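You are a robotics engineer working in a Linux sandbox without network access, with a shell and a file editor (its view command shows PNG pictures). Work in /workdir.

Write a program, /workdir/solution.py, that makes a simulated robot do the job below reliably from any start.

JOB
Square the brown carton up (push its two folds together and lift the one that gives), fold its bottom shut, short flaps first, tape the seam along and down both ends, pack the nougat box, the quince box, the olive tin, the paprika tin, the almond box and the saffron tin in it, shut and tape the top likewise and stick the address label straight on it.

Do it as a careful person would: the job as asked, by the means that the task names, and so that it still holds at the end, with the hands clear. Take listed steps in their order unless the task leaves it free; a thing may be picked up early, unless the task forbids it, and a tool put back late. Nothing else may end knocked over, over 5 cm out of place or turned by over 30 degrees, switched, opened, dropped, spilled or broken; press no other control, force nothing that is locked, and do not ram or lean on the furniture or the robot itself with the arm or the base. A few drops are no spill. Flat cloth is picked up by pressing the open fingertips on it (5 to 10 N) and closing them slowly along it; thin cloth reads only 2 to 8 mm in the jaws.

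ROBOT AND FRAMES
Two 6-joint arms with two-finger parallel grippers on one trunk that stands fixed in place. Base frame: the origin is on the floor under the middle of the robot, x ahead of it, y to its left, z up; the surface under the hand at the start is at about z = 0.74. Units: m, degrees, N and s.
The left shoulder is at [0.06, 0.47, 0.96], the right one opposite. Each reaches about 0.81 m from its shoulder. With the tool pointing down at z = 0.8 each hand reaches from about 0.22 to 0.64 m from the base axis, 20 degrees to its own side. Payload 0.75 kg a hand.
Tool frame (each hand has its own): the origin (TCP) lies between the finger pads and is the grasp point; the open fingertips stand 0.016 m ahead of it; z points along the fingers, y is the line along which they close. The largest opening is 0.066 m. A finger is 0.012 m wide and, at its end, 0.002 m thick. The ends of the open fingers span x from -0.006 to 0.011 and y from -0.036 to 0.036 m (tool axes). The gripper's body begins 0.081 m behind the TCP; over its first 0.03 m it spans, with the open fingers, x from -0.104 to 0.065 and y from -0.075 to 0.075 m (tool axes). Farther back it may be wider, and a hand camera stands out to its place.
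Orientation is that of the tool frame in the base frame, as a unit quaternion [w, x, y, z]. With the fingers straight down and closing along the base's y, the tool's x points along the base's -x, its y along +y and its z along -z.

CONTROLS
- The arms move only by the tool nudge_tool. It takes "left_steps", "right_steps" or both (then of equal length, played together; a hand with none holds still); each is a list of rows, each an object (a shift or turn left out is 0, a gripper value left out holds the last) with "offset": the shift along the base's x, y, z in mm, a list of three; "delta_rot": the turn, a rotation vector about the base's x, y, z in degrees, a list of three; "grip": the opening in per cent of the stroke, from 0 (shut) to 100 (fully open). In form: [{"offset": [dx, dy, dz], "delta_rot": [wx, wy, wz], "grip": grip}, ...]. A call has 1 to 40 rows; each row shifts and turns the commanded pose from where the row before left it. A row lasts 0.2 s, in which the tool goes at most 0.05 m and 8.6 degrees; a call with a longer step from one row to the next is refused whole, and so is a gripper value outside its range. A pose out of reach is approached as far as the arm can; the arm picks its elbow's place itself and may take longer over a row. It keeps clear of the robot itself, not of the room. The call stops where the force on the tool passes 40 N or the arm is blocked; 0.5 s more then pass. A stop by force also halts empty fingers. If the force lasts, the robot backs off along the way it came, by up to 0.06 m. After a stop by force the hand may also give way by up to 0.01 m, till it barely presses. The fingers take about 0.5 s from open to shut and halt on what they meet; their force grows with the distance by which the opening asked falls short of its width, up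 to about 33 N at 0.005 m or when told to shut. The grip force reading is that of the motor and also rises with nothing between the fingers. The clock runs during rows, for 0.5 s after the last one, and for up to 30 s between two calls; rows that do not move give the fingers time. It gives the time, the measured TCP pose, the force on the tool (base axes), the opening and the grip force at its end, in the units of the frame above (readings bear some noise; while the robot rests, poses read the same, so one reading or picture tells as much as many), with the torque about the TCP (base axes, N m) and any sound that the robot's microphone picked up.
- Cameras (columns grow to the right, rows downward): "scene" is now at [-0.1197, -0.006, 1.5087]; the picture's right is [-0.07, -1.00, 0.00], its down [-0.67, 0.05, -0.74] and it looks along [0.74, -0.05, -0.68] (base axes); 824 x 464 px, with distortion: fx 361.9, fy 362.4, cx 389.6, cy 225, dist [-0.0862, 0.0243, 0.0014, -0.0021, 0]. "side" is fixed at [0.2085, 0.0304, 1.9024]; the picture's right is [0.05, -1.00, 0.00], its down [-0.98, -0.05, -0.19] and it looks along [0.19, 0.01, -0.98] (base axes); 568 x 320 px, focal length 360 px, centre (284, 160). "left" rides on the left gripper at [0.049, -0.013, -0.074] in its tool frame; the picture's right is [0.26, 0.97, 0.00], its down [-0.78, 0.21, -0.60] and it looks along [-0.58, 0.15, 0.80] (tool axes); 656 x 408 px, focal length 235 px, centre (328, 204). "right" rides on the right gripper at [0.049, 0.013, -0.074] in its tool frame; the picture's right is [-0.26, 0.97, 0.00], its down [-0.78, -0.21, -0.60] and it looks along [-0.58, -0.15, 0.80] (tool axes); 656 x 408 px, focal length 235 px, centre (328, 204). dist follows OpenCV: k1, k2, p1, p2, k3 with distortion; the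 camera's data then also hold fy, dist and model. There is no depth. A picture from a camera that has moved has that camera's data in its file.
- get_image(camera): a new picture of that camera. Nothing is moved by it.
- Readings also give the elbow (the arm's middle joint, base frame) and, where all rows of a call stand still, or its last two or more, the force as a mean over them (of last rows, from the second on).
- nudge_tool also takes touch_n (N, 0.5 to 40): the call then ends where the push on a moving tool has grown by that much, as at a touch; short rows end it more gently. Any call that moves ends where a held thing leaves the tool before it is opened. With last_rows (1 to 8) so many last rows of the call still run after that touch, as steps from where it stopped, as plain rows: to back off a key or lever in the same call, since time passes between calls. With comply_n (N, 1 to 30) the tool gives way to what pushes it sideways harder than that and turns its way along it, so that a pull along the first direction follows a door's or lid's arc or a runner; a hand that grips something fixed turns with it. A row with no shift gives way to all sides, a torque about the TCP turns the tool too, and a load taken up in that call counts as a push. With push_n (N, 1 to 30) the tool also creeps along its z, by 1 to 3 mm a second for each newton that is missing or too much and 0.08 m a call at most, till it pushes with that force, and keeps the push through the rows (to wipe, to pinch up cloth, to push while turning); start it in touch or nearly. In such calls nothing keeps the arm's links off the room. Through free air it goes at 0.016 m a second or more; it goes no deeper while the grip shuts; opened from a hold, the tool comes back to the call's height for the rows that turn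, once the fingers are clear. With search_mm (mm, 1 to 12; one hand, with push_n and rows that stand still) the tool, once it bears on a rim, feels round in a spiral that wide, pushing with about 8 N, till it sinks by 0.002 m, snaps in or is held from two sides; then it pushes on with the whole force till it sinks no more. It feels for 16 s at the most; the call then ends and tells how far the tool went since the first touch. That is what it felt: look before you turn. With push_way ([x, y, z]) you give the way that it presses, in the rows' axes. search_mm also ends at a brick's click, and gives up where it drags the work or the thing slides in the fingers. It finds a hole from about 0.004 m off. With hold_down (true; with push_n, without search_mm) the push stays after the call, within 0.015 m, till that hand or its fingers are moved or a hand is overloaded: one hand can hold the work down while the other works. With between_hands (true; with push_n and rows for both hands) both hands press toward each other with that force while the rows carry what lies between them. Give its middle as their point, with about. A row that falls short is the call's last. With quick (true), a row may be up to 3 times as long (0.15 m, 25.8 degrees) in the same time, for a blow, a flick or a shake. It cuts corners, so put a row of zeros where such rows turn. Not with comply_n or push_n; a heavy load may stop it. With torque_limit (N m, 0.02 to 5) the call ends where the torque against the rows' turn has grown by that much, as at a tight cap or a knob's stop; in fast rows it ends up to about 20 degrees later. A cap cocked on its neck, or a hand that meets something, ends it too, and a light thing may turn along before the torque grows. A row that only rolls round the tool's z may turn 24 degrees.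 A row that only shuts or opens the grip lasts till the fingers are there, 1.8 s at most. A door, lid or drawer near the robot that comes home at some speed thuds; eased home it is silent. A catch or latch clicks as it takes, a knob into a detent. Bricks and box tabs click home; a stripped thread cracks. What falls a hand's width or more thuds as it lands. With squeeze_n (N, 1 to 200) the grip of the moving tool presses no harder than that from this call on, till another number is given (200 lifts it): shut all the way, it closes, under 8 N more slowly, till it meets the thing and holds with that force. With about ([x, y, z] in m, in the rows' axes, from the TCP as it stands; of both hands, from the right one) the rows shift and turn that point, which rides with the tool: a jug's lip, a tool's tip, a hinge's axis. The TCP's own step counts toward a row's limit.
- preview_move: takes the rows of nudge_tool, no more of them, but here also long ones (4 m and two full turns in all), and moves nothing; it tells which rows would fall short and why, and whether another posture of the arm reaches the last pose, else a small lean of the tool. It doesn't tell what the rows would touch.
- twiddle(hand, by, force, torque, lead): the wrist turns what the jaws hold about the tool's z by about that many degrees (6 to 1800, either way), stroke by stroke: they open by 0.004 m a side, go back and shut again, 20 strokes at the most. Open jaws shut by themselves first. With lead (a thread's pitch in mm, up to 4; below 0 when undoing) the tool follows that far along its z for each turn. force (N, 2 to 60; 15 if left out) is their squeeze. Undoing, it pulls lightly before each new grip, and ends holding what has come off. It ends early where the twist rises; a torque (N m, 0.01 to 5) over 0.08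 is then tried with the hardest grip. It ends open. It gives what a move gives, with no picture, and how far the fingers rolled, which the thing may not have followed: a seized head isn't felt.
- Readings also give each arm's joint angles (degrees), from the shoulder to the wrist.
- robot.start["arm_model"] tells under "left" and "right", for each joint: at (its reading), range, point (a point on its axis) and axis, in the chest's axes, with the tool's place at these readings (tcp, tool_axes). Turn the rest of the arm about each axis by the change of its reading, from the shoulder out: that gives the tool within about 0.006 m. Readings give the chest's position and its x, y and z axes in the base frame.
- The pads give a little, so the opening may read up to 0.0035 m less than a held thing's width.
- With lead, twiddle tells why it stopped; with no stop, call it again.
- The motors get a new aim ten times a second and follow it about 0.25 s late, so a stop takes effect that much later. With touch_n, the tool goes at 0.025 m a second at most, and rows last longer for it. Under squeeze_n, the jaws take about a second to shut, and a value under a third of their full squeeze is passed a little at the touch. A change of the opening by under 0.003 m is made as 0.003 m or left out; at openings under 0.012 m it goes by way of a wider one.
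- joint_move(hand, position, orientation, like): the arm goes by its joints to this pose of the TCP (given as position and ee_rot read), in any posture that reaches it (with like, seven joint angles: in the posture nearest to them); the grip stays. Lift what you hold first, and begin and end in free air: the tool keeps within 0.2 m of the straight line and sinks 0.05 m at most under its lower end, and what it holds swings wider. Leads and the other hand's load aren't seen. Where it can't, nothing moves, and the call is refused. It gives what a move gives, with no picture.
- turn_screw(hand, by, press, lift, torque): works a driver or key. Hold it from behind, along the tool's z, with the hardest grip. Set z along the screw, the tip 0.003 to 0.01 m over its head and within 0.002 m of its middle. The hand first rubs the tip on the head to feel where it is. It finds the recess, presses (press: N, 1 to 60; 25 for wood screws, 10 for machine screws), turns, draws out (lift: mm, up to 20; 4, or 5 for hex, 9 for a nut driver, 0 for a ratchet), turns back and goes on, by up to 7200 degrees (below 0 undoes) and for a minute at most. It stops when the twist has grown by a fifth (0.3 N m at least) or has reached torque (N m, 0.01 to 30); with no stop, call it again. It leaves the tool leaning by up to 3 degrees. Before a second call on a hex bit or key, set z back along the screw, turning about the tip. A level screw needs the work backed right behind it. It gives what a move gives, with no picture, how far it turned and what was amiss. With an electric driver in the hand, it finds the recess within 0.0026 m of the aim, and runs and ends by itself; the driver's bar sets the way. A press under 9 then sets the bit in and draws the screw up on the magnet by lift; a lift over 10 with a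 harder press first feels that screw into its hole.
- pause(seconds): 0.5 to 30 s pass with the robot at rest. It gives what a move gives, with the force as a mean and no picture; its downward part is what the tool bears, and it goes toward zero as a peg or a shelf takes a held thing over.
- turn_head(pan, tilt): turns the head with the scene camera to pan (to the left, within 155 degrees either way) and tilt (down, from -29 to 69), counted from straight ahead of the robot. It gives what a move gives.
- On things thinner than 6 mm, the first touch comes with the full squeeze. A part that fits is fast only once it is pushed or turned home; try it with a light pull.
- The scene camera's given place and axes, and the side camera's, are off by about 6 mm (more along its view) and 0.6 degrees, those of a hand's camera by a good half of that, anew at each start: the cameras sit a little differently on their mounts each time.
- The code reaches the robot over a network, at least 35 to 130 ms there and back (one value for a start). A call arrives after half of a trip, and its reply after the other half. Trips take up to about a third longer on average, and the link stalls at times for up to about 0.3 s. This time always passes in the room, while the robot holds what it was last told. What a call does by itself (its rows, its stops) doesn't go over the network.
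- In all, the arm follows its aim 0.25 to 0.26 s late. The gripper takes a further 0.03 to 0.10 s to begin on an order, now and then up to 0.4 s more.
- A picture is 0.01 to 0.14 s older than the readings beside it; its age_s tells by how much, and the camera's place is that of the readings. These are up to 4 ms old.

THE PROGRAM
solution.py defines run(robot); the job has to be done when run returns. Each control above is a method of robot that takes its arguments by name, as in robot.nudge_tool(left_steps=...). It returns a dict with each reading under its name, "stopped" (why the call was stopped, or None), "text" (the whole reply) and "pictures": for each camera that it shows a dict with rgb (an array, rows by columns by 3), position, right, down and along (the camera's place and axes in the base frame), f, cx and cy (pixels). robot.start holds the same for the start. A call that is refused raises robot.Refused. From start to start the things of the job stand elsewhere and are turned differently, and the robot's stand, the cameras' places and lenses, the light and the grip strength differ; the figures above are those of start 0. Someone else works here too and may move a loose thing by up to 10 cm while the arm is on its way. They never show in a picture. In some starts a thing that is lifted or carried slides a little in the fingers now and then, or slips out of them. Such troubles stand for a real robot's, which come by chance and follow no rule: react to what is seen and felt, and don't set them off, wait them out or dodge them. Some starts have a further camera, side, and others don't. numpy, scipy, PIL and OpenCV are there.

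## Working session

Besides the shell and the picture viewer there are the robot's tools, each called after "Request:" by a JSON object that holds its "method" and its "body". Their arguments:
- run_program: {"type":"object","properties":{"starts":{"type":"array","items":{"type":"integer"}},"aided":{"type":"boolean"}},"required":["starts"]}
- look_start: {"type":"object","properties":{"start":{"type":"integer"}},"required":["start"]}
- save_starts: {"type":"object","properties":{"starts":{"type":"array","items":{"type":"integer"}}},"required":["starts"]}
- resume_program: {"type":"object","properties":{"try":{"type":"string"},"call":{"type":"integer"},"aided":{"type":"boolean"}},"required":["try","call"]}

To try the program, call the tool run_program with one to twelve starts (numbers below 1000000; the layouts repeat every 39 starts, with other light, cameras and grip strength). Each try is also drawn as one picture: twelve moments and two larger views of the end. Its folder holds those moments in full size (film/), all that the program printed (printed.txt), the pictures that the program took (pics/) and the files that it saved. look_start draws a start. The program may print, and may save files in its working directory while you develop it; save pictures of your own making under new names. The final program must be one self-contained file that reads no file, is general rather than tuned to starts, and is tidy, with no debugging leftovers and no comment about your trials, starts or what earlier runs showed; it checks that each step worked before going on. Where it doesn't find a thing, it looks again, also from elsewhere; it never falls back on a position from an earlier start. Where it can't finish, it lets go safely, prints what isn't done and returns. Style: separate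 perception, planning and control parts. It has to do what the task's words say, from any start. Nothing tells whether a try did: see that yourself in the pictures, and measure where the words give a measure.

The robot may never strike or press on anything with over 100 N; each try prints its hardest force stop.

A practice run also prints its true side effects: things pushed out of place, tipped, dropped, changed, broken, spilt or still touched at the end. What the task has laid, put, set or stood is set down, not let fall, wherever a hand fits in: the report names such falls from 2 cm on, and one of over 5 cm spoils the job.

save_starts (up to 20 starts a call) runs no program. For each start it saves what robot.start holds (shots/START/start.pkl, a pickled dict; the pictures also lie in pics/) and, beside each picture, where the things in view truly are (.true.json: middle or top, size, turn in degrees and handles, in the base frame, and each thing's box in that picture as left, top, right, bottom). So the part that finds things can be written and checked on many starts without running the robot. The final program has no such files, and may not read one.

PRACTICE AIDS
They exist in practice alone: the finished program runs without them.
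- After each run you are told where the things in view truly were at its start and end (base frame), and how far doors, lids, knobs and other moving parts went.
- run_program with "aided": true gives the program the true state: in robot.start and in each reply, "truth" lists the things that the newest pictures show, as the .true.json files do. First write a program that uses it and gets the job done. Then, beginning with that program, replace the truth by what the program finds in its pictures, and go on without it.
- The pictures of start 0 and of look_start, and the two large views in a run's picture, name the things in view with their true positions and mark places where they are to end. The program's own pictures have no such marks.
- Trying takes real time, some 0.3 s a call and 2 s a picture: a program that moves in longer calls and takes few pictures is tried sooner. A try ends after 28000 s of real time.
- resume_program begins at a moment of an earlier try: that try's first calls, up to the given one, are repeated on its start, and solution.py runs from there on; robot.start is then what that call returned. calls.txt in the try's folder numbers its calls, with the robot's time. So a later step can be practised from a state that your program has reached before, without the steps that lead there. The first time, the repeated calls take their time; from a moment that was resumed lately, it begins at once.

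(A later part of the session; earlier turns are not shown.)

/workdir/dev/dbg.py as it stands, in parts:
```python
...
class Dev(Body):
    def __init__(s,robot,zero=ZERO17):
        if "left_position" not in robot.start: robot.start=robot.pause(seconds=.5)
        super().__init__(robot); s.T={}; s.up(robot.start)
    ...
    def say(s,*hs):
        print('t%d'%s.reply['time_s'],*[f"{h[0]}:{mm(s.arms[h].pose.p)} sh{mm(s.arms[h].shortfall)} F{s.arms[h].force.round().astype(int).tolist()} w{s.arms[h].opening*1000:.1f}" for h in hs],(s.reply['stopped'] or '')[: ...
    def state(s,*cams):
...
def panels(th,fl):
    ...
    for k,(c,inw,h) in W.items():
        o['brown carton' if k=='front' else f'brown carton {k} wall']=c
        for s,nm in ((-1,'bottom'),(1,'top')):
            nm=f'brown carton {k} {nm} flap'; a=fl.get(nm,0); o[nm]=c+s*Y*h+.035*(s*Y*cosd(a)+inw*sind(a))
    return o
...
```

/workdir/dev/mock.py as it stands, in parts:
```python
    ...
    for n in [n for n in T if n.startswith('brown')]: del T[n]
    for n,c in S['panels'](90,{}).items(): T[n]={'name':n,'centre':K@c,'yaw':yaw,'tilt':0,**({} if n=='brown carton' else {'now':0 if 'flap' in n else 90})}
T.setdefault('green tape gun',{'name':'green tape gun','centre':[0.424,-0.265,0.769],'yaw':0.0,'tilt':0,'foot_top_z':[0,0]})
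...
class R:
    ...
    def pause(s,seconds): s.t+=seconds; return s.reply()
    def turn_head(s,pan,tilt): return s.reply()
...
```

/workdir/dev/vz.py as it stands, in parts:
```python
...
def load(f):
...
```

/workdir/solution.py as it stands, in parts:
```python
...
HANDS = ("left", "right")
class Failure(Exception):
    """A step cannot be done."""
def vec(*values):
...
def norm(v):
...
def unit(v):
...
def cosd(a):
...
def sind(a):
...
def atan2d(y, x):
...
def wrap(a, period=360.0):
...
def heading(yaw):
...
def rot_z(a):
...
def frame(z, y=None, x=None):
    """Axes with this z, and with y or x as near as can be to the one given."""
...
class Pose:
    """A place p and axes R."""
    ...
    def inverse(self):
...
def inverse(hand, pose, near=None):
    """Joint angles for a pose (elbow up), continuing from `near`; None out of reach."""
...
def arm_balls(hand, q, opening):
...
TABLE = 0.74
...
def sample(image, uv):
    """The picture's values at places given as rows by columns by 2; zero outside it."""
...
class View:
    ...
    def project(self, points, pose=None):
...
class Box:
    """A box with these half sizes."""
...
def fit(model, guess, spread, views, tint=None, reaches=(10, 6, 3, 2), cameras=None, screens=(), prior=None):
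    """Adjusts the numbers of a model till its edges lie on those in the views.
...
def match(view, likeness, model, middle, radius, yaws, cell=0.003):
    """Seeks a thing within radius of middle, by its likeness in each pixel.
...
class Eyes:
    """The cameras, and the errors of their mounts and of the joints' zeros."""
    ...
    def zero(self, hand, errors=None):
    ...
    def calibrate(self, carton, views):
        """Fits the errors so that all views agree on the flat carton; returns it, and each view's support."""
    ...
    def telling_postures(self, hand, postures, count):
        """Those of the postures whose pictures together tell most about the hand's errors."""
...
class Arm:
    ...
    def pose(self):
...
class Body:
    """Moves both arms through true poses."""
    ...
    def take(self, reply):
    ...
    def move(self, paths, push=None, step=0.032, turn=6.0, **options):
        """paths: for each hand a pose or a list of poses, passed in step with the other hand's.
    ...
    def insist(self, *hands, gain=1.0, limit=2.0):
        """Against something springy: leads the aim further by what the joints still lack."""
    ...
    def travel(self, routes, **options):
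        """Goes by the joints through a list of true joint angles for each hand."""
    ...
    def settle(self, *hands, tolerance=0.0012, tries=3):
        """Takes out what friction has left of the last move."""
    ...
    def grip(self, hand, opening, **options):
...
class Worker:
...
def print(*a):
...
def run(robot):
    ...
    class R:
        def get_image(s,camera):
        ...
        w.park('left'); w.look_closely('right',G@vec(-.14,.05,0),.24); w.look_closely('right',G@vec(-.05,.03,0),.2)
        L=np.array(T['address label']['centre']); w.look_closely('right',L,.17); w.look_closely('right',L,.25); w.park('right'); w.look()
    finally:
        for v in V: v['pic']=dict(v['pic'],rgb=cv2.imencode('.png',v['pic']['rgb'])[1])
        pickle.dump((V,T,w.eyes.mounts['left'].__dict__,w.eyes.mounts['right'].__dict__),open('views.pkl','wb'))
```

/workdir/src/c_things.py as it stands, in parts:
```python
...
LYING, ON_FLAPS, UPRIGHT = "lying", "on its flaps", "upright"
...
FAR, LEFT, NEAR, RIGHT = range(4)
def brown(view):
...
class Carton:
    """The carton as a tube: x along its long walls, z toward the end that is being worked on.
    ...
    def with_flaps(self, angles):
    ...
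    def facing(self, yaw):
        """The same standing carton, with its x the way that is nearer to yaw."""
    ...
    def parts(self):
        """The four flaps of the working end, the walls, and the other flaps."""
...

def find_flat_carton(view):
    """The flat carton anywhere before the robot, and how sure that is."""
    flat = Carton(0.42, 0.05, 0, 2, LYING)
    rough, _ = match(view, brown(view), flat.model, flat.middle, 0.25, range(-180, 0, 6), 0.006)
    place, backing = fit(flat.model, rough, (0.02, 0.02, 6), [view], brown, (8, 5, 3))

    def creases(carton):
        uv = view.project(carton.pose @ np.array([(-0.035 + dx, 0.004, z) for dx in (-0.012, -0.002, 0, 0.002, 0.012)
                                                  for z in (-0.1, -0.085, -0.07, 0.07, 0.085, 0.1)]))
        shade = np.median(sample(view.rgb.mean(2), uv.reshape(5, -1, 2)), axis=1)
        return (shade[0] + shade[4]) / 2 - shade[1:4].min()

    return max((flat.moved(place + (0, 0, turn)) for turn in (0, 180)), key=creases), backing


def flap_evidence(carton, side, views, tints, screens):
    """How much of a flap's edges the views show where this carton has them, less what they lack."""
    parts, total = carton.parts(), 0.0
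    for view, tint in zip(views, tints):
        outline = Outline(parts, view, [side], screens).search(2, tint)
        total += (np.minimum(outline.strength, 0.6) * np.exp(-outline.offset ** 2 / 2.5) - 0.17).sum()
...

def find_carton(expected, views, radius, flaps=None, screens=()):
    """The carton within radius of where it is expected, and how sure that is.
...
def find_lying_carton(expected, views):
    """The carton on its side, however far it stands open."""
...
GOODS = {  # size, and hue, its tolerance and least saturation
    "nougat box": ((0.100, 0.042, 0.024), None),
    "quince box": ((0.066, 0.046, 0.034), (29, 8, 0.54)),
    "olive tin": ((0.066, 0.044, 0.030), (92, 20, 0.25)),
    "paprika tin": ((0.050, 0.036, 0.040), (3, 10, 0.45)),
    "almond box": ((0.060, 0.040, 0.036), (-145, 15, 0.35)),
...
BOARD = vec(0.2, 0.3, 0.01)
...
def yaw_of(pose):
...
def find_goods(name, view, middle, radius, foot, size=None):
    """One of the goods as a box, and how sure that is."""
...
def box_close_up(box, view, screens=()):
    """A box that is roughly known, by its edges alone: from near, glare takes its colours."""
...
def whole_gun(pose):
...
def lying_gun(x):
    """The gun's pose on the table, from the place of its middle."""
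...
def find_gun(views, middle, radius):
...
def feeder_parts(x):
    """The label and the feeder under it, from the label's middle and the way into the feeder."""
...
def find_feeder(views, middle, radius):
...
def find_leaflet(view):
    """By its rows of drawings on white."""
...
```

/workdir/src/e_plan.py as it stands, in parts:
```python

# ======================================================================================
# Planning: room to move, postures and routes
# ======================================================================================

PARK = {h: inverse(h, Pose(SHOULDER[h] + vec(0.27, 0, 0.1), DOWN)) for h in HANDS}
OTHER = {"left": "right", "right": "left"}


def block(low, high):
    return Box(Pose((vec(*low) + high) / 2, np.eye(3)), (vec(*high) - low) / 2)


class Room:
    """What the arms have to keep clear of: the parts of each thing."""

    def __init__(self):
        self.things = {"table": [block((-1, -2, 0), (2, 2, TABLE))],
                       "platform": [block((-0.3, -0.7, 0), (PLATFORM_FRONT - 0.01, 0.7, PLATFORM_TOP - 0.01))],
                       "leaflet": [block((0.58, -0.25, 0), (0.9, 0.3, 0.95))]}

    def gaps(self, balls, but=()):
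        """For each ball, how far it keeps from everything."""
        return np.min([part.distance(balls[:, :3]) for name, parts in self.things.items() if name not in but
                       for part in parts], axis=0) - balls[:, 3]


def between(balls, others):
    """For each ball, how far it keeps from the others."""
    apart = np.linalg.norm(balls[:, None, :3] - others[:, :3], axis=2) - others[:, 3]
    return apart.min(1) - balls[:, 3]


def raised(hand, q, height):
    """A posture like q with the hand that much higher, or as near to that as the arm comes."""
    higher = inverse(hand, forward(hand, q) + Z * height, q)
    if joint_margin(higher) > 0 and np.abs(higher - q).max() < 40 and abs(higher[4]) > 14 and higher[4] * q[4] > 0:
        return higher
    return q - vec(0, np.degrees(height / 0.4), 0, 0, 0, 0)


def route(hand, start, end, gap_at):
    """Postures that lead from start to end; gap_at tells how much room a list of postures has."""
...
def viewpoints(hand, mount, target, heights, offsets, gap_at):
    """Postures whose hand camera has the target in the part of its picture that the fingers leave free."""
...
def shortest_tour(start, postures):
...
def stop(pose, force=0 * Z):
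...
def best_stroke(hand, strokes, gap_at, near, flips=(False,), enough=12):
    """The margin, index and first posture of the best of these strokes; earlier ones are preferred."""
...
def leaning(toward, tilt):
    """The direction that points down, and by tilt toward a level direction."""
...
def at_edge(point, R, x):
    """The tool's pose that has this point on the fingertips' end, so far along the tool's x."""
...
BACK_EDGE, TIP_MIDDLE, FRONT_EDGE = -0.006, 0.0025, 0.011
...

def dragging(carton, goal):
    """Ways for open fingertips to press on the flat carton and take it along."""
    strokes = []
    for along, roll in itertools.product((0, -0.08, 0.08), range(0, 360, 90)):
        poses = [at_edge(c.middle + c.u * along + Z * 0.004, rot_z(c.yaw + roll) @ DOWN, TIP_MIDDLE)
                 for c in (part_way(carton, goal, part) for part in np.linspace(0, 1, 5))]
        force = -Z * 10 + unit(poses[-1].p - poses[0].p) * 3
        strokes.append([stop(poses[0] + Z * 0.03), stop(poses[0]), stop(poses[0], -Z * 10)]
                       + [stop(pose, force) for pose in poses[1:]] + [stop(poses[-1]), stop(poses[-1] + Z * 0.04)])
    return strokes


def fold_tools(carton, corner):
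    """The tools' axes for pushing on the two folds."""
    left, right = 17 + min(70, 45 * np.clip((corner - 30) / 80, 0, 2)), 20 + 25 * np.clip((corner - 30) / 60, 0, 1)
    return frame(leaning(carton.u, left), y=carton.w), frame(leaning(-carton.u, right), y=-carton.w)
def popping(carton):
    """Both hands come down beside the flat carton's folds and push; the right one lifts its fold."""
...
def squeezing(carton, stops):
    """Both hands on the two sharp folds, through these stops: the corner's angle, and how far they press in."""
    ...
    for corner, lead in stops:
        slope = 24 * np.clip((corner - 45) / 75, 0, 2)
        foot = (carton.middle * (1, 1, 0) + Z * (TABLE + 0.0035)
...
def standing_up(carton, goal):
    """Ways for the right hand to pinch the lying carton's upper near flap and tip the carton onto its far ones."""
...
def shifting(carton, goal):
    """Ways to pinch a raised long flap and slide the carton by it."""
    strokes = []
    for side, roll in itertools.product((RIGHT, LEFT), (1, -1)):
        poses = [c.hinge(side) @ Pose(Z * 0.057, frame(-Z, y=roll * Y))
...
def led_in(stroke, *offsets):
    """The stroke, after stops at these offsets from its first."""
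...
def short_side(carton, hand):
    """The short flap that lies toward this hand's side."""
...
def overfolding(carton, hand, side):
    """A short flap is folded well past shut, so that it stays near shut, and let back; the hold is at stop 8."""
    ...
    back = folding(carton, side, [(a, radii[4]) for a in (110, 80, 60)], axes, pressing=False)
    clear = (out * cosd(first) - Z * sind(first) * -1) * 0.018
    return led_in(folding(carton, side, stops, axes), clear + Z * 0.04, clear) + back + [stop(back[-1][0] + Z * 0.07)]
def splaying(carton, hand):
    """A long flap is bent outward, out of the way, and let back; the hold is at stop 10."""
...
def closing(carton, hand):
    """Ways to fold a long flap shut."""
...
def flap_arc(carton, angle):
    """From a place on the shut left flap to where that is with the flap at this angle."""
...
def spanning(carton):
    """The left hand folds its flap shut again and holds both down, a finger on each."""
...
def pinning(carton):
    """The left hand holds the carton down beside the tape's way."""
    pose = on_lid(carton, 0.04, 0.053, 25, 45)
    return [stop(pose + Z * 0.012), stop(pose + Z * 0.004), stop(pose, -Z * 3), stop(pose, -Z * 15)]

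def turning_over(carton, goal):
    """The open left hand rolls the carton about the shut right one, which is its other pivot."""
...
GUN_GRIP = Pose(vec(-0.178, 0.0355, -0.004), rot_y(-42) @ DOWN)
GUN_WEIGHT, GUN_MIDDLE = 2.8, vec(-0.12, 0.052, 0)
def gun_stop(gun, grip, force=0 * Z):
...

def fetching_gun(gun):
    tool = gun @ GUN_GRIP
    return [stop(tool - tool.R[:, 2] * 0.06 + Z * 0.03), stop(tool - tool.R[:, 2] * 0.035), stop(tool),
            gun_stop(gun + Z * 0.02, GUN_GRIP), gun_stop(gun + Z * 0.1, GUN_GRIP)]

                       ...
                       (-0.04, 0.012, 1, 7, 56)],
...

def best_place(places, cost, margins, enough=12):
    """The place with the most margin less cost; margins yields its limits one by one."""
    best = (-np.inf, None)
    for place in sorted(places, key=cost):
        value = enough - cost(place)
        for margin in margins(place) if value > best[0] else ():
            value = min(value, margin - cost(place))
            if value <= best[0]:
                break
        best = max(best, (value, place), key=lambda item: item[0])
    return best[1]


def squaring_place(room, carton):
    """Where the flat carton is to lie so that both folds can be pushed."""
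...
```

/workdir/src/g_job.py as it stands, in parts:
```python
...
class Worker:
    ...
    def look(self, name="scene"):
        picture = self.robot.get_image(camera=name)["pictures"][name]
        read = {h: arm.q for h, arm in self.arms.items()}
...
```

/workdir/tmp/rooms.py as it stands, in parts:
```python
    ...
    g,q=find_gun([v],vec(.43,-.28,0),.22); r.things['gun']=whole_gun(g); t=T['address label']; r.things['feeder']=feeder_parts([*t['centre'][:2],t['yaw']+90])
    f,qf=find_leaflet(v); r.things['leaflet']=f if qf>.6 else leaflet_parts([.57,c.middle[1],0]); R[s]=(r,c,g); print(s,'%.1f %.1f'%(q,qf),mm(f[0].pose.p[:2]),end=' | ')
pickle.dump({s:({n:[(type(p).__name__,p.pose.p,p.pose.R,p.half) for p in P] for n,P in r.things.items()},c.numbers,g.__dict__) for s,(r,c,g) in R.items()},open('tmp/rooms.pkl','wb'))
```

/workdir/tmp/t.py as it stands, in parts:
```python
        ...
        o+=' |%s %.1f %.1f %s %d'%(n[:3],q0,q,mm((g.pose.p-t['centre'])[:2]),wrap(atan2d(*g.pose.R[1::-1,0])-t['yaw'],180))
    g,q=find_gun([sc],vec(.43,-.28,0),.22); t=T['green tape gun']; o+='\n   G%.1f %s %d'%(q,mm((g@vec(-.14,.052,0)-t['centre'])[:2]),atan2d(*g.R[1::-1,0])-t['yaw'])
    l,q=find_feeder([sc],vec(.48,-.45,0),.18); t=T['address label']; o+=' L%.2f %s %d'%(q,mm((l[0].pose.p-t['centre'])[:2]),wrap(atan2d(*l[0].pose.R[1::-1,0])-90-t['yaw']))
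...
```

```bash
cd /workdir && python3 - <<'E'
p='src/e_plan.py'; s=open(p).read()
a=s.index('def dragging('); b=s.index('def fold_tools(')
s=s[:a]+'''def dragging(carton, goal):
    """Both hands press on the flat carton and take it along; they let go after stop -3."""
    strokes = {h: [] for h in HANDS}
    for hand, side in zip(HANDS, (1, -1)):
        R = frame(leaning(-Y * side, 8), y=Y)
        spots = [c.middle + heading(90 + c.yaw - (carton.yaw + goal.yaw) / 2) * side * 0.09
                 for c in (part_way(carton, goal, part) for part in np.linspace(0, 1, 5))]
        poses = [at_edge(spot + Z * 0.004, R, TIP_MIDDLE) for spot in spots]
        force = unit(spots[-1] - spots[0]) * 2 - Z * 6
        strokes[hand] = ([stop(poses[0] + Z * 0.06), stop(poses[0] + Z * 0.012), stop(poses[0]), stop(poses[0], -Z * 6)]
                         + [stop(pose, force) for pose in poses[1:]] + [stop(poses[-1] + Z * 0.003), stop(poses[-1] + Z * 0.06)])
    return strokes


'''+s[b:]
s=s.replace("slope = 24 * np.clip((corner - 45) / 75, 0, 2)","slope = np.interp(corner, (max(45, carton.corner), 120, 140), (0, 24, 30))")
s=s.replace("itertools.product((RIGHT, LEFT), (1, -1))","itertools.product((LEFT, RIGHT), (1, -1))")
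s=s.replace("clear = (out * cosd(first) - Z * sind(first) * -1) * 0.018","clear = (out * cosd(first) + Z * sind(first)) * 0.018")
a=s.index('def best_place('); b=s.index('def squaring_place(')
s=s[:a]+'''def best_place(places, cost, margins, enough=12):
    """The place of least cost, where each of its margins that is not enough costs too."""
    best = (np.inf, None)
    for place in sorted(places, key=cost):
        total = cost(place)
        for margin in margins(place) if total < best[0] else ():
            total += max(enough - margin, 0) ** 2 / 12
            if total >= best[0]:
                break
        best = min(best, (total, place), key=lambda item: item[0])
    return best[1]


'''+s[b:]
s=s.replace('''def fetching_gun(gun):
    tool = gun @ GUN_GRIP
    return [stop(tool - tool.R[:, 2] * 0.06 + Z * 0.03), stop(tool - tool.R[:, 2] * 0.035), stop(tool),
            gun_stop(gun + Z * 0.02, GUN_GRIP), gun_stop(gun + Z * 0.1, GUN_GRIP)]''','''def fetching_gun(gun, grip):
    """The gun is gripped at stop 2; backward, this puts it down."""
    tool = gun @ grip
    return [stop(tool - tool.R[:, 2] * 0.06 + Z * 0.03), stop(tool - tool.R[:, 2] * 0.035), stop(tool)] + [
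        gun_stop(gun + Z * height, grip) for height in (0.003, 0.02, 0.1)]''')
s=s.replace('''    return [stop(pose + Z * 0.012), stop(pose + Z * 0.004), stop(pose, -Z * 3), stop(pose, -Z * 15)]''','''    return [stop(pose + Z * 0.012), stop(pose + Z * 0.004), stop(pose, -Z * 3), stop(pose, -Z * 15)]''')
open(p,'w').write(s)

p='src/c_things.py'; s=open(p).read()
a=s.index('def find_flat_carton('); b=s.index('def flap_evidence(')
s=s[:a]+'''def find_flat_carton(view):
    """The flat carton anywhere before the robot, and how sure that is."""
    flat = Carton(0.42, 0.05, 0, 2, LYING)
    rough, _ = match(view, brown(view), flat.model, flat.middle, 0.25, range(-180, 0, 6), 0.006)
    place, backing = fit(flat.model, rough, (0.02, 0.02, 6), [view], brown, (8, 5, 3))
    return flat.moved(place), backing


def by_its_creases(flat, views):
    """The flat carton turned so that its x points to the fold that gives, as the slots of its upper side tell."""
    def darkness(carton, view):
        uv = view.project(carton.pose @ np.array([(-0.035 + dx, 0.004, z) for dx in (-0.012, -0.002, 0, 0.002, 0.012)
                                                  for z in (-0.1, -0.085, -0.07, 0.07, 0.085, 0.1)])).reshape(5, -1, 2)
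        shade = sample(view.rgb.mean(2), uv)
        return ((np.minimum(shade[0], shade[4]) - shade[1:4].min(0)) * sample(view.clear, uv).min(0)).sum()

    return max((flat, flat.moved(flat.numbers + (0, 0, 180, 0))), key=lambda c: sum(darkness(c, view) for view in views))


'''+s[b:]
open(p,'w').write(s)

open('src/g_job.py','w').write('''

# ======================================================================================
# Control: moving about, looking, and keeping track of the things
# ======================================================================================

SURE = 0.45
MOVED = 0.015


class Worker:
    """The robot with its eyes, and what it knows of the room."""

    def __init__(self, robot):
        self.robot, self.body, self.eyes, self.room = robot, Body(robot), Eyes(robot.start), Room()
        self.arms = self.body.arms
        self.loads = dict.fromkeys(HANDS)
        self.carton = self.gun = self.label = None
        self.goods = {}

    def balls(self, hand):
        arm = self.arms[hand]
        return arm_balls(hand, arm.q + arm.zero, arm.opening, self.loads[hand])

    def gap_at(self, hand, but=(), opening=None):
        """A function that tells how much room a list of postures of this arm has."""
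        other, opening = self.balls(OTHER[hand]), self.arms[hand].opening if opening is None else opening

        def gap(postures):
            balls = np.concatenate([arm_balls(hand, q, opening, self.loads[hand]) for q in postures])
            return min(self.room.gaps(balls, but).min(), 1 if OTHER[hand] in but else between(balls, other).min())
        return gap

    def go_to(self, hand, q, opening=None, **options):
        """Takes an arm round everything to this posture."""
        arm = self.arms[hand]
        gap_at = self.gap_at(hand, opening=max(arm.opening, opening or 0))
        for _ in range(3):
            way = route(hand, arm.wanted + arm.zero, q, gap_at)
            if self.body.travel({hand: way}, grip=None if opening is None else {hand: opening}, **options):
                return
        raise Failure(f"the {hand} arm is held up on its way")

    def park(self, *hands):
        for hand in hands:
            self.go_to(hand, PARK[hand])

    def approach(self, hand, strokes, opening=None, flips=(False,), but=()):
        """Takes the hand to the start of the best of these strokes; returns which that is."""
        gap_at = self.gap_at(hand, ("carton", "table", *but), opening)
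        margin, index, q = best_stroke(hand, strokes, gap_at, self.arms[hand].q, flips)
        if margin < -25:
            raise Failure(f"the {hand} hand has no room to work")
        self.go_to(hand, q, opening)
        return index

    def line_up(self, plan, see, openings, flips=None, but=()):
        """Takes the hands to where their strokes begin, and looks whether the thing is still in its place.

        plan() gives the strokes that each hand may choose from; see() tells how far the thing has moved.
        """
        for _ in range(4):
            ways = plan()
            chosen = {h: self.approach(h, strokes, openings[h], (flips or {}).get(h, (False,)), (*ways, *but))
                      for h, strokes in ways.items()}
            if see() < MOVED:
                return {h: strokes[chosen[h]] for h, strokes in plan().items()}
        raise Failure("the thing does not stay in its place")

    def follow(self, strokes, first=0, last=None, **options):
        """Goes through some stops of each hand's stroke; False if the hands were held up."""
        stops = {h: stroke[first:last] for h, stroke in strokes.items()}
        return self.body.move({h: [pose for pose, _ in s] for h, s in stops.items()},
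                              {h: [push for _, push in s] for h, s in stops.items()}, **options)

    def work(self, strokes, first=0, last=None, step=0.008, **options):
        """Likewise, in touch with something."""
        return self.follow(strokes, first, last, step=step, free=False, **options)

    def hold(self, seconds):
        self.body.take(self.robot.pause(seconds=seconds))

    def look(self, name="scene"):
        picture = self.robot.get_image(camera=name)["pictures"][name]
        read = {h: arm.q for h, arm in self.arms.items()}
        return self.eyes.view(name, picture, read, np.concatenate([self.balls(h) for h in HANDS]))

    def look_closely(self, hand, target, height=0.2):
        """A picture of the target by the hand's camera."""
        postures = viewpoints(hand, self.eyes.mounts[hand], target, (height, height + 0.05), (0.05, 0.12), self.gap_at(hand))
        if not postures:
            raise Failure(f"the {hand} camera finds no place to look from")
        self.go_to(hand, min(postures, key=lambda q: norm(q - self.arms[hand].q)), rest=1)
        return self.look(hand)

    def seek(self, name, find, view, hand, middle):
        """What find makes of the view or, if that is not sure, of what the hand sees from above."""
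        thing, score = find(view)
        for height in (0.33, 0.24):
            if score < SURE:
                thing, score = max((thing, score), find(self.look_closely(hand, middle, height)), key=lambda item: item[1])
        if score < SURE / 2:
            raise Failure(f"the {name} is not to be seen")
        return thing

    def note_carton(self, carton):
        self.carton, self.room.things["carton"] = carton, carton.parts()

    def note_gun(self, gun):
        self.gun, self.room.things["gun"] = gun, whole_gun(gun)

    def note_feeder(self, parts):
        self.label, self.room.things["feeder"] = parts[0], parts

    def note_goods(self, name, box):
        self.goods[name], self.room.things[name] = box, [box]

    def see_carton(self, flaps=None, radius=0.02):
        """Looks at the carton; returns how far it is from where it was expected."""
        expected, views = self.carton, [self.look()]
        carton, backing = find_carton(expected, views, radius, flaps)
        if backing < SURE:
            carton, backing = max((carton, backing), find_carton(expected, views, 0.13, flaps), key=lambda item: item[1])
        if backing < SURE / 2:
            raise Failure("the carton is not to be seen")
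        self.note_carton(carton)
        return norm(carton.middle - expected.middle) + 0.002 * abs(carton.yaw - expected.yaw)

    def see_lying_carton(self):
        self.note_carton(find_lying_carton(self.carton, [self.look()])[0])

    def see_gun(self):
        views, expected = [self.look(), self.look("right")], self.gun
        gun, score = find_gun(views[:1], expected @ GUN_MIDDLE, 0.13)
        moved = norm(gun @ GUN_MIDDLE - expected @ GUN_MIDDLE)
        if moved > MOVED and score > SURE:
            self.note_gun(gun)
            return moved
        return 0

    def see_gun_closely(self):
        view = self.look_closely("right", self.gun @ GUN_MIDDLE, 0.24)
        self.note_gun(self.seek("tape gun", lambda v: find_gun([v], self.gun @ GUN_MIDDLE, 0.13), view, "right",
                                self.gun @ GUN_MIDDLE))

    def see_goods(self, name):
        expected = self.goods[name]
        others = [box for other, box in self.goods.items() if other != name]
        box, score = box_close_up(expected, self.look("left"), others)
        if score < SURE:
            box, score = find_goods(name, self.look(), expected.pose.p, 0.15, expected.pose.p[2] - expected.half[2])
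        self.note_goods(name, box)
        return norm(box.pose.p - expected.pose.p)

    def see_feeder(self):
        expected = self.label
        view = self.look_closely("right", expected.pose.p, 0.2)
        self.note_feeder(self.seek("label feeder", lambda v: find_feeder([v], expected.pose.p, 0.13), view, "right", expected.pose.p))
        return norm(self.label.pose.p - expected.pose.p)

    def see_gun_in_hand(self):
        self.look()
        self.look("right")


# ======================================================================================
# Control: the steps of the job
# ======================================================================================

def one_way(strokes):
    return {hand: [stroke] for hand, stroke in strokes.items()}


def both(opening):
    return dict.fromkeys(HANDS, opening)


class Job(Worker):
    """Each step checks its own result, and raises Failure if it cannot be had."""

    def survey(self):
        """Finds the things, and from the flat carton the errors of cameras and joints."""
        self.room.things["unknown"] = [block((0, -1, 0), (1, 1, 0.82))]
        self.park(*HANDS)
        self.body.take(self.robot.turn_head(pan=0, tilt=52))
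        view = self.look()
        for _ in range(3):
            carton, backing = find_flat_carton(view)
            if backing < SURE / 2:
                raise Failure("the flat carton is not to be seen")
            views = [view] + [v for hand in HANDS for v in self.look_around(hand, carton.middle)] + [self.look()]
            view = views[-1]
            if norm(find_flat_carton(view)[0].middle - carton.middle) < 0.004:
                break
        carton, _ = self.eyes.calibrate(carton, views)
        turned = by_its_creases(carton, views)
        self.note_carton(carton if turned is carton else self.eyes.calibrate(turned, views)[0])
        for hand in HANDS:
            self.arms[hand].zero = self.eyes.zero(hand)
        self.find_the_rest(self.look())
        del self.room.things["unknown"]
        self.see_gun_closely()
        self.gun_home, self.grip = self.gun, GUN_GRIP
        self.park(*HANDS)

    def look_around(self, hand, target):
        postures = viewpoints(hand, self.eyes.mounts[hand], target, (0.26, 0.34), (0.08, 0.2), self.gap_at(hand))
        views = []
        for q in shortest_tour(self.arms[hand].q, self.eyes.telling_postures(hand, postures[::len(postures) // 60 or 1], 8)):
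            self.go_to(hand, q, rest=1)
            views.append(self.look(hand))
        self.park(hand)
        return views

    def find_the_rest(self, view):
        leaflet, score = find_leaflet(view)
        if score > 0.6:
            self.room.things["leaflet"] = leaflet
        board = self.room.things["board"] = self.seek("board", find_board, view, "left", vec(0.48, 0.38, TABLE))
        middle = board[0].pose.p
        for name in GOODS:
            self.note_goods(name, self.seek(name, lambda v: find_goods(name, v, middle, 0.17, TABLE + BOARD[2]), view, "left", middle))
        middle = vec(0.43, -0.28, TABLE)
        self.note_gun(self.seek("tape gun", lambda v: find_gun([v], middle, 0.22), view, "right", middle))
        middle = vec(0.48, -0.45, TABLE)
        self.note_feeder(self.seek("label feeder", lambda v: find_feeder([v], middle, 0.18), view, "right", middle))

    def lay_ready(self):
        """Drags the flat carton to where both its folds can be pushed."""
        for _ in range(7):
            self.note_carton(self.carton.moved((*self.carton.numbers[:2], wrap(self.carton.yaw + 90) - 90)))
            goal = squaring_place(self.room, self.carton)
            if goal is self.carton:
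                return

            def next_place():
                return part_way(self.carton, goal, 50 / max(abs(goal.yaw - self.carton.yaw), 50))

            strokes = self.line_up(lambda: one_way(dragging(self.carton, next_place())), self.see_carton, both(0))
            self.follow(strokes, 1, 2)
            self.work(strokes, 2, -2)
            self.follow(strokes, -2)
            self.note_carton(next_place())
            self.see_carton(radius=0.06)

    def square_up(self):
        for _ in range(5):
            if self.carton.corner < 25:
                self.lay_ready()
                self.pop_open()
            else:
                self.take_folds()
            self.overbend(12)
            self.see_lying_carton()
            if self.carton.corner > 85:
                return
        raise Failure("the carton does not stay square")

    def pop_open(self):
        strokes = self.line_up(lambda: one_way(popping(self.carton)), self.see_carton, both(0.066))
        self.follow(strokes, 1, 3)
        self.follow(strokes, 3, 4)
        self.body.settle(*HANDS)
        self.work(strokes, 4, 6, step=0.005)
        span = norm(self.arms["left"].pose.p - self.arms["right"].pose.p)
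        for i in range(6, len(strokes["left"])):
            self.work(strokes, i, i + 1, step=0.005)
            if norm(self.arms["left"].pose.p - self.arms["right"].pose.p) < span - 0.005:
                break
        self.work(squeezing(self.carton, [(35, 0.014), (45, 0.01)]), turn=3)

    def take_folds(self):
        def plan():
            strokes = squeezing(self.carton, [(self.carton.corner, lead) for lead in (-0.025, 0.002)])
            return {hand: [led_in(stroke, Z * 0.05)] for hand, stroke in strokes.items()}

        self.work(self.line_up(plan, self.see_carton, both(0.066)), 1)

    def overbend(self, seconds):
        """Holds the carton well past square, so that it springs back to square."""
        start = max(55, self.carton.corner)
        self.work(squeezing(self.carton, [(a, 0.006) for a in np.linspace(start, 140, 9)]), step=0.012, turn=4)
        self.hold(seconds)
        back = squeezing(self.carton, [(a, 0.003) for a in np.linspace(125, start + 10, 6)] + [(start, 0), (start, -0.02)])
        self.work(back, step=0.012, turn=4)
        self.body.move({hand: self.arms[hand].goal + Z * 0.1 for hand in HANDS})
        self.note_carton(Carton(*(self.carton.middle - self.carton.u * 0.02 * cosd(self.carton.corner))[:2], self.carton.yaw, 90, LYING))
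        self.park(*HANDS)

    def stand_up(self):
        """Stands the carton with its bottom up."""
        goal = standing_place(self.room, self.carton)
        strokes = self.line_up(lambda: {"right": standing_up(self.carton, goal)}, self.see_carton, {"right": 0.04})
        self.follow(strokes, 1, 2, step=0.015)
        self.work(strokes, 2, 3, step=0.005, grip={"right": 0}, rest=2)
        self.work(strokes, 3, -1, step=0.03)
        self.body.grip("right", 0.03)
        self.follow(strokes, -1)
        self.note_carton(goal)
        self.park("right")
        self.see_carton(radius=0.04)

    def fold_short_flaps(self):
        opening = 0.03 if self.carton.stance == ON_FLAPS else 0
        for _ in range(3):
            strokes = self.line_up(lambda: {h: [overfolding(self.carton, h, short_side(self.carton, h))] for h in HANDS},
                                   self.see_carton, both(opening))
            self.follow(strokes, 1, 2)
            self.body.settle(*HANDS)
            self.work(strokes, 2, 9, step=0.006)
            self.hold(9)
            self.work(strokes, 9, -1, step=0.01)
            self.follow(strokes, -1)
            self.note_carton(self.carton.with_flaps({FAR: 80, NEAR: 80}))
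            self.park(*HANDS)
            self.see_carton({FAR: (-20, 100), NEAR: (-20, 100)})
            if min(self.carton.flaps[[FAR, NEAR]]) > 62:
                return
        raise Failure("the short flaps do not stay folded")

    def shift_to(self, goal):
        for _ in range(4):
            self.note_carton(self.carton.facing(goal.yaw))
            if norm(self.carton.middle - goal.middle) < 0.012 and abs(self.carton.yaw - goal.yaw) < 5:
                return
            strokes = self.line_up(lambda: {"left": shifting(self.carton, goal)}, self.see_carton, {"left": 0.03})
            self.follow(strokes, 1, 2)
            self.body.grip("left", 0, squeeze_n=200)
            self.work(strokes, 2, -1, step=0.015)
            self.body.grip("left", 0.03)
            self.follow(strokes, -1)
            self.note_carton(self.carton.moved(goal.numbers[:3]))
            self.park("left")
            self.see_carton(radius=0.04)
        raise Failure("the carton does not come to its place")

    def shut_bottom(self):
        self.fold_short_flaps()
        self.shift_to(bottom_station(self.room))
        self.shut_long_flaps()

    def shut_long_flaps(self):
        """Leaves the left hand holding both down."""
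        strokes = self.line_up(lambda: {h: closing(self.carton, h) for h in HANDS}, self.see_carton, both(0))
        self.follow(strokes, 1, 3)
        self.body.settle(*HANDS)
        self.work(strokes, 3)
        self.note_carton(self.carton.with_flaps(dict.fromkeys(range(4), 90)))
        left = self.arms["left"].goal
        self.follow({"left": [stop(left + flap_arc(self.carton, a) + Z * 0.02 * (a < 30)) for a in (70, 45, 20)]}, step=0.012)
        self.note_carton(self.carton.with_flaps({LEFT: 35}))
        strokes = self.line_up(lambda: {"left": [spanning(self.carton)]}, lambda: self.see_carton({LEFT: (-20, 90)}),
                               {"left": 0.066}, but=("right",))
        self.follow(strokes, 1, 2)
        self.body.settle("left")
        self.work(strokes, 2)
        self.note_carton(self.carton.with_flaps({LEFT: 90}))
        right, out = self.arms["right"].goal, -self.carton.w
        self.follow({"right": [stop(right + Z * up + out * away) for up, away in ((0, 0), (0.05, 0.04), (0.08, 0.1))]}, step=0.015)
        self.see_carton({LEFT: (0, 92), RIGHT: (0, 92)})

    def take_gun(self):
        for _ in range(3):
            strokes = self.line_up(lambda: {"right": [fetching_gun(self.gun, GUN_GRIP)]}, self.see_gun, {"right": 0.036},
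                                   {"right": (False, True)}, ("gun",))
            self.follow(strokes, 1, 2)
            self.body.settle("right")
            self.follow(strokes, 2, 3, step=0.012)
            self.body.settle("right")
            if self.body.grip("right", 0, squeeze_n=200) > 0.012:
                self.work(strokes, 3, step=0.02)
            if self.arms["right"].opening > 0.012:
                self.grip, self.loads["right"] = GUN_GRIP, GUN_LOAD
                del self.room.things["gun"]
                return
            self.body.grip("right", 0.036)
            self.follow(strokes, 0, 1)
            self.see_gun_closely()
        raise Failure("the tape gun does not stay in the hand")

    def put_gun_back(self):
        strokes = {"right": fetching_gun(self.gun_home, self.grip)[::-1]}
        self.approach("right", [strokes["right"]], flips=(False, True))
        self.follow(strokes, 1, 2)
        self.body.settle("right")
        self.work(strokes, 2, 4, step=0.006)
        self.body.grip("right", 0.036)
        self.loads["right"] = None
        self.note_gun(self.gun_home)
        self.follow(strokes, 4)
        self.see_gun_closely()

    def tape(self):
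        def leg(*names):
            return {"right": taping(self.carton, self.grip, *names)}

        self.take_gun()
        self.approach("right", [leg(*TAPING)["right"]], but=("left",))
        self.see_gun_in_hand()
        self.follow(leg("to the far end"), step=0.02)
        self.body.settle("right")
        self.work(leg("up the far end"))
        self.pin()
        self.work(leg("along the seam"))
        self.see_gun_in_hand()
        self.work(leg("round the near edge"))
        self.work(leg("down the near end"))
        self.see_gun_in_hand()
        self.work(leg("off"), step=0.015)
        left = self.arms["left"].goal
        self.follow({"left": [stop(left), stop(left + Z * 0.04 + self.carton.w * 0.04)]})
        self.park("left")
        self.put_gun_back()
        self.park("right")
        self.see_carton({LEFT: (-80, 92), RIGHT: (-80, 92)})
        if min(self.carton.flaps) < 80:
            raise Failure("the tape does not hold the flaps")

    def pin(self):
        """The left hand makes way for the tape gun."""
        left = self.arms["left"].goal
        self.follow({"left": [stop(left), stop(left + Z * 0.015 + self.carton.w * 0.03), pinning(self.carton)[0]]})
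        self.body.grip("left", 0.012)
        self.see_carton()
        self.work({"left": pinning(self.carton)}, 1)

    def turn_over(self):
        goal = top_station(self.room, self.carton)
        strokes = self.line_up(lambda: one_way(turning_over(self.carton, goal)), self.see_carton,
                               {"left": 0.066, "right": 0}, {"left": (True,)})
        self.follow(strokes, 1, 2)
        self.body.settle(*HANDS)
        self.work(strokes, 2, 4, step=0.004)
        self.work(strokes, 4, -3, step=0.012, turn=5)
        self.follow(strokes, -3)
        self.note_carton(Carton(*goal.numbers[:3], 180 - self.carton.corner, UPRIGHT))
        self.park(*HANDS)
        self.see_carton(dict.fromkeys(range(4), (-24, 24)), 0.04)

    def splay(self):
        strokes = self.line_up(lambda: {h: [splaying(self.carton, h)] for h in HANDS}, self.see_carton, both(0.03))
        self.follow(strokes, 1, 2)
        self.body.settle(*HANDS)
        self.work(strokes, 2, 11)
        self.body.insist(*HANDS)
        self.hold(4)
        self.work(strokes, 11, -1, step=0.012)
        self.follow(strokes, -1)
        self.note_carton(self.carton.with_flaps({LEFT: -73, RIGHT: -73}))
        self.park(*HANDS)
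        self.see_carton({LEFT: (-110, 20), RIGHT: (-110, 20)})

    def pack(self, name):
        width = 2 * self.goods[name].half[1]
        for _ in range(3):
            strokes = self.line_up(lambda: {"left": picking(name, self.goods[name])}, lambda: self.see_goods(name),
                                   {"left": min(width + 0.018, 0.066)}, but=(name,))
            self.follow(strokes, 1, 2)
            self.body.settle("left")
            self.follow(strokes, 2, 3, step=0.012)
            self.body.grip("left", 0, squeeze_n=10)
            self.follow(strokes, 3, step=0.02)
            if abs(self.arms["left"].opening - width) < 0.006:
                break
        else:
            raise Failure(f"the {name} does not stay in the hand")
        half = self.goods.pop(name).half
        del self.room.things[name]
        self.loads["left"] = np.array([[*(goods_grip(name, half).inverse() @ (X * side * (half[0] - half[1]))), norm(half[1:])]
                                       for side in (-1, 1)])
        strokes = self.line_up(lambda: {"left": [stowing(name, half, self.carton)]}, self.see_carton, {"left": None})
        self.body.settle("left")
        self.follow(strokes, 1, 2, step=0.02)
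        self.work(strokes, 2, 4, step=0.01)
        self.body.grip("left", width + 0.008)
        self.loads["left"] = None
        self.follow(strokes, 4, step=0.02)
        self.look("left")

    def pack_all(self):
        self.splay()
        for name in GOODS:
            self.pack(name)
        self.park("left")

    def shut_top(self):
        self.fold_short_flaps()
        self.shut_long_flaps()

    def stick_label(self):
        self.see_feeder()
        strokes = self.line_up(lambda: {"right": peeling(self.label)}, lambda: 0, {"right": 0.03}, {"right": (False, True)}, ("feeder",))
        self.follow(strokes, 1, 2)
        self.body.settle("right")
        self.look("right")
        self.follow(strokes, 2, 3, step=0.01)
        self.body.settle("right")
        self.body.grip("right", 0, squeeze_n=200)
        self.work(strokes, 3, 4, step=0.006)
        self.follow(strokes, 4, step=0.015)
        self.look("right")
        self.look()
        side = np.sign(self.arms["right"].pose.R[2, 1])
        strokes = self.line_up(lambda: {"right": [laying(self.carton, side)]}, self.see_carton, {"right": None}, {"right": (False, True)})
        self.follow(strokes, 1, 2)
        self.body.settle("right")
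        self.work(strokes, 2, 6, step=0.005)
        self.approach("left", [dabbing(self.carton, 0.02)], 0.02, but=("right",))
        self.work({"left": dabbing(self.carton, 0.02)}, 1, 4, step=0.005)
        self.body.grip("right", 0.008)
        self.work(strokes, 6, 7, step=0.005)
        self.follow(strokes, 7)
        self.work({"left": dabbing(self.carton, 0.02)}, 4)
        for along in (-0.03, 0, 0.035):
            self.work({"left": dabbing(self.carton, along)}, 1)
        self.follow({"left": dabbing(self.carton, 0.035)}, 0, 1)
        self.park(*HANDS)
        self.look()

    def steps(self):
        return [("finding the things", self.survey), ("squaring the carton up", self.square_up),
                ("standing it bottom up", self.stand_up), ("folding the bottom shut", self.shut_bottom),
                ("taping the bottom", self.tape), ("turning the carton over", self.turn_over),
                ("packing the goods", self.pack_all), ("folding the top shut", self.shut_top),
                ("taping the top", self.tape), ("sticking the label on", self.stick_label)]


def run(robot):
    job = Job(robot)
    steps = job.steps()
    try:
        while steps:
            steps[0][1]()
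            del steps[0]
    except Failure as failure:
        print(f"Stopped because {failure}. Not done: {', '.join(name for name, _ in steps)}.")
''')
E
cat > dev/harness.py <<'E'


# ---------------------------------------------------------------- development harness
import builtins, pickle, time, glob, copy, traceback, sys, os
np.set_printoptions(precision=1, suppress=True, linewidth=200)
def log(*a):
    with open('log.txt','a') as f: builtins.print(*a,file=f)
def mm(v): return (np.asarray(v)*1000).round().astype(int).tolist()
def _panels(th,fl):
    e=vec(cosd(th),0,sind(th)); n=vec(-sind(th),0,cosd(th)); A=vec(-.105,0,.0035); B=vec(.105,0,.0035)
    W={'front':((A+B)/2-Z*.002,Z,.049),'back':((A+B)/2+e*.14+Z*.002,-Z,.049),'left':(A+e*.07+n*.002,-n,.045),'right':(B+e*.07-n*.002,n,.045)}; o={}
    for k,(c,inw,h) in W.items():
        o['brown carton' if k=='front' else f'brown carton {k} wall']=c
        for s,nm in ((-1,'bottom'),(1,'top')):
            nm=f'brown carton {k} {nm} flap'; a=fl.get(nm,0); o[nm]=c+s*Y*h+.035*(s*Y*cosd(a)+inw*sind(a))
    return o
def true_carton(T,like,off=0*Z):
    fl={n:t['now'] for n,t in T.items() if 'flap' in n}
    ths=[t['now'] if 'back' not in n else 180-t['now'] for n,t in T.items() if n.endswith('wall')]; th=ths[0] if ths else like.corner; P=_panels(th,fl)
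    ns=[n for n in P if n in T]
    if len(ns)<3: return None
    A=np.array([P[n] for n in ns]); B=np.array([T[n]['centre'] for n in ns]); R=Rotation.align_vectors(B-B.mean(0),A-A.mean(0))[0].as_matrix(); K=Pose(B.mean(0)-R@A.mean(0),R)
    m=K@(vec(0,0,.0035)+.07*vec(cosd(th),0,sind(th)))+off; yaw=atan2d(R[1,0],R[0,0])
    if abs(R[2,1])<.7: c=Carton(*m[:2],like.yaw+wrap(yaw-like.yaw),th,LYING,like.flaps*0); c.odd=abs(R[2,2])<.99; return c
    up=R[2,1]>0; end='top' if up else 'bottom'; order=('right','front','left','back') if up else ('right','back','left','front')
    c=Carton(*m[:2],yaw,180-th if up else th,UPRIGHT if up else ON_FLAPS,[fl.get(f'brown carton {k} {end} flap',np.nan) for k in order]).facing(like.yaw)
    c.seen=~np.isnan(c.flaps); c.flaps=np.where(c.seen,c.flaps,like.flaps); c.odd=abs(R[2,1])<.995 or abs(m[2]-c.middle[2])>.004; return c
def cs(c): return '%s %s y%.0f c%.1f %s'%(c.stance[:2],mm(c.middle[:2]),c.yaw,c.corner,c.flaps.round().astype(int).tolist() if c.stance!=LYING else '')+(' ODD' if getattr(c,'odd',0) else '')
def _flat(o):
    if isinstance(o,(Pose,Box,Carton,Arm,Room,Eyes)): return ('@',type(o).__name__,_flat(o.__dict__))
    if isinstance(o,dict): return {k:_flat(v) for k,v in o.items()}
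    if isinstance(o,list): return [_flat(v) for v in o]
    return copy.deepcopy(o)
def _unflat(o):
    if isinstance(o,tuple) and o and isinstance(o[0],str) and o[0]=='@': x=object.__new__(globals()[o[1]]); x.__dict__.update(_unflat(o[2])); return x
    if isinstance(o,dict): return {k:_unflat(v) for k,v in o.items()}
    if isinstance(o,list): return [_unflat(v) for v in o]
    return o
class Spy:
    def __init__(s,robot): s.r=robot; s.start=robot.start; s.Refused=robot.Refused; s.T={}; s.n=0; s.t=robot.start.get('time_s',0)
    def __getattr__(s,name):
        def call(**k):
            r=getattr(s.r,name)(**k); s.n+=1; s.t=r.get('time_s',s.t); s.last=r
            if name=='get_image': s.T={t['name']:t for t in r.get('truth') or []}
            odd=[k[:60] for k in r if 'reach' in k]
            if r.get('stopped') or odd or r.get('sound'): log('  !%d t%d'%(s.n,s.t),sys._getframe(1).f_code.co_name,(r.get('stopped') or '')[:110],*odd,r.get('sound') or '')
            return r
        return call
class DevJob(Job):
    def __init__(s,robot):
        if 'left_position' not in robot.start: robot.start=robot.pause(seconds=.5)
        spy=Spy(robot); s.V=[]; s.snaps={}; s.off=0*Z; s.done=0
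        if RESUME:
            snap=pickle.load(open(f'/workdir/runs/{RESUME[0]}/snaps.pkl','rb'))[RESUME[1]]; s.robot=spy; s.body=Body(spy); s.__dict__.update(_unflat(snap)); spy.n=RESUME[1]
            s.body.arms=s.arms; s.body.left,s.body.right=s.arms['left'],s.arms['right']; s.body.take(robot.start)
        else: Job.__init__(s,spy)
    def snap(s,name):
        s.snaps[s.robot.n]=_flat({k:v for k,v in s.__dict__.items() if k not in('robot','body','V','snaps')}); log('== %s call %d t%d'%(name,s.robot.n,s.robot.t))
    def look(s,name='scene'):
        v=Job.look(s,name); s.seen=s.robot.T
        s.V.append(dict(name=name,n=s.robot.n,by=[sys._getframe(i).f_code.co_name for i in range(1,5)],pic=dict(v.picture,rgb=cv2.imencode('.png',v.picture['rgb'])[1]),T=s.robot.T,off=s.off,
            **_flat(dict(pose=v.pose,balls=np.concatenate([s.balls(h) for h in HANDS]),tools={h:a.pose for h,a in s.arms.items()},carton=s.carton,gun=s.gun,label=s.label,goods=s.goods,grip=getattr(s,'grip',None)))))
        return v
    def say(s,*hs): log('  t%d'%s.robot.t,sys._getframe(2).f_code.co_name,*[f"{h[0]}:{mm(s.arms[h].pose.p)} sh{mm(s.arms[h].shortfall)} F{s.arms[h].force.round().astype(int).tolist()} w{s.arms[h].opening*1000:.1f}" for h in hs])
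    def work(s,strokes,*a,**k):
        ok=Job.work(s,strokes,*a,**k)
        if VERBOSE: s.say(*strokes)
        return ok
    def find_the_rest(s,view):
        t=true_carton(s.seen,s.carton) if s.seen else None
        if t: s.off=(s.carton.middle-t.middle)*(1,1,0); log('flat',cs(s.carton),'true',cs(t),'zero',s.eyes.zero('left'),s.eyes.zero('right'))
        Job.find_the_rest(s,view)
    def judge(s,old,what):
        t=true_carton(s.seen,s.carton,s.off) if s.seen else None; c=s.carton
        if t is None: log('  %s %d'%(what,s.robot.n),cs(c)); return None
        bad=norm(t.middle-c.middle)>.005 or abs(t.yaw-c.yaw)>3 or abs(t.corner-c.corner)>3.5 or np.abs(t.flaps-c.flaps).max()>12
        log('  %s %d'%(what,s.robot.n),cs(t),*(['!!VISION',cs(c)] if bad else ['d',mm((c.middle-t.middle)[:2]),'%.1f %.1f'%(c.yaw-t.yaw,c.corner-t.corner)]))
        if bad and TRUTH: s.note_carton(t); return norm(t.middle-old.middle)
    def see_carton(s,*a,**k):
        old=s.carton; t0=time.process_time()
        try: r=Job.see_carton(s,*a,**k)
        except Failure:
            if not (TRUTH and s.seen): raise
            log('  !!LOST'); r=0
        s.V[-1]['args']=(a,k); r2=s.judge(old,sys._getframe(1).f_code.co_name)
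        return r if r2 is None else r2
    def see_lying_carton(s): old=s.carton; Job.see_lying_carton(s); s.judge(old,'lying')
    def check(s,name,centre,yaw,period):
        t=getattr(s,'seen',{}).get(name)
        if not t: return None
        d=centre-t['centre']-s.off; a=wrap(yaw-t['yaw'],period); bad=norm(d[:2])>.007 or abs(a)>6
        if bad or VERBOSE and s.done: log('  %s %d'%(name,s.robot.n),'!!VISION' if bad else '',mm(d),round(a),'tilt',t['tilt'])
        return (np.array(t['centre'])+s.off,yaw-a) if bad and TRUTH else None
    def note_gun(s,g):
        if sys._getframe(1).f_code.co_name!='put_gun_back':
            t=s.check('green tape gun',g@vec(-.14,.052,0),yaw_of(g),360)
            if t: g=lying_gun((*t[0][:2],t[1]))
        Job.note_gun(s,g)
    def note_feeder(s,p):
        t=s.check('address label',p[0].pose.p,yaw_of(p[0].pose)-90,180); Job.note_feeder(s,feeder_parts((*t[0][:2],t[1]+90)) if t else p)
    def note_goods(s,n,b):
        t=s.check(n,b.pose.p,yaw_of(b.pose),180); Job.note_goods(s,n,Box(Pose(t[0],rot_z(t[1])),b.half) if t else b)
def run(robot):
    job=DevJob(robot); t0=time.process_time()
    try:
        steps=job.steps()
        while job.done<min(len(steps),UNTIL):
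            job.snap(steps[job.done][0]); steps[job.done][1](); job.done+=1
        job.snap('end')
    except Exception: log(traceback.format_exc(limit=-4).replace('^','').replace('~',''))
    finally:
        log('cpu %d'%(time.process_time()-t0)); pickle.dump(job.V,open('views.pkl','wb')); pickle.dump(job.snaps,open('snaps.pkl','wb'))
E
cat > mk.sh <<'E'
#!/bin/bash
# mk.sh "UNTIL=..;RESUME=('run',call);TRUTH=..;VERBOSE=.."
cd /workdir; (cat src/*.py dev/harness.py; echo "UNTIL=99;RESUME=None;TRUTH=1;VERBOSE=1"; echo "$1") > solution.py; python3 -m pyflakes solution.py 2>/dev/null | grep -v "imported but\|redefinition" ; python3 -c "compile(open('solution.py').read(),'s','exec')"
E
chmod +x mk.sh; ./mk.sh ""; python3 -m pyflakes --version
```

```text
python3.13: No module named pyflakes
```

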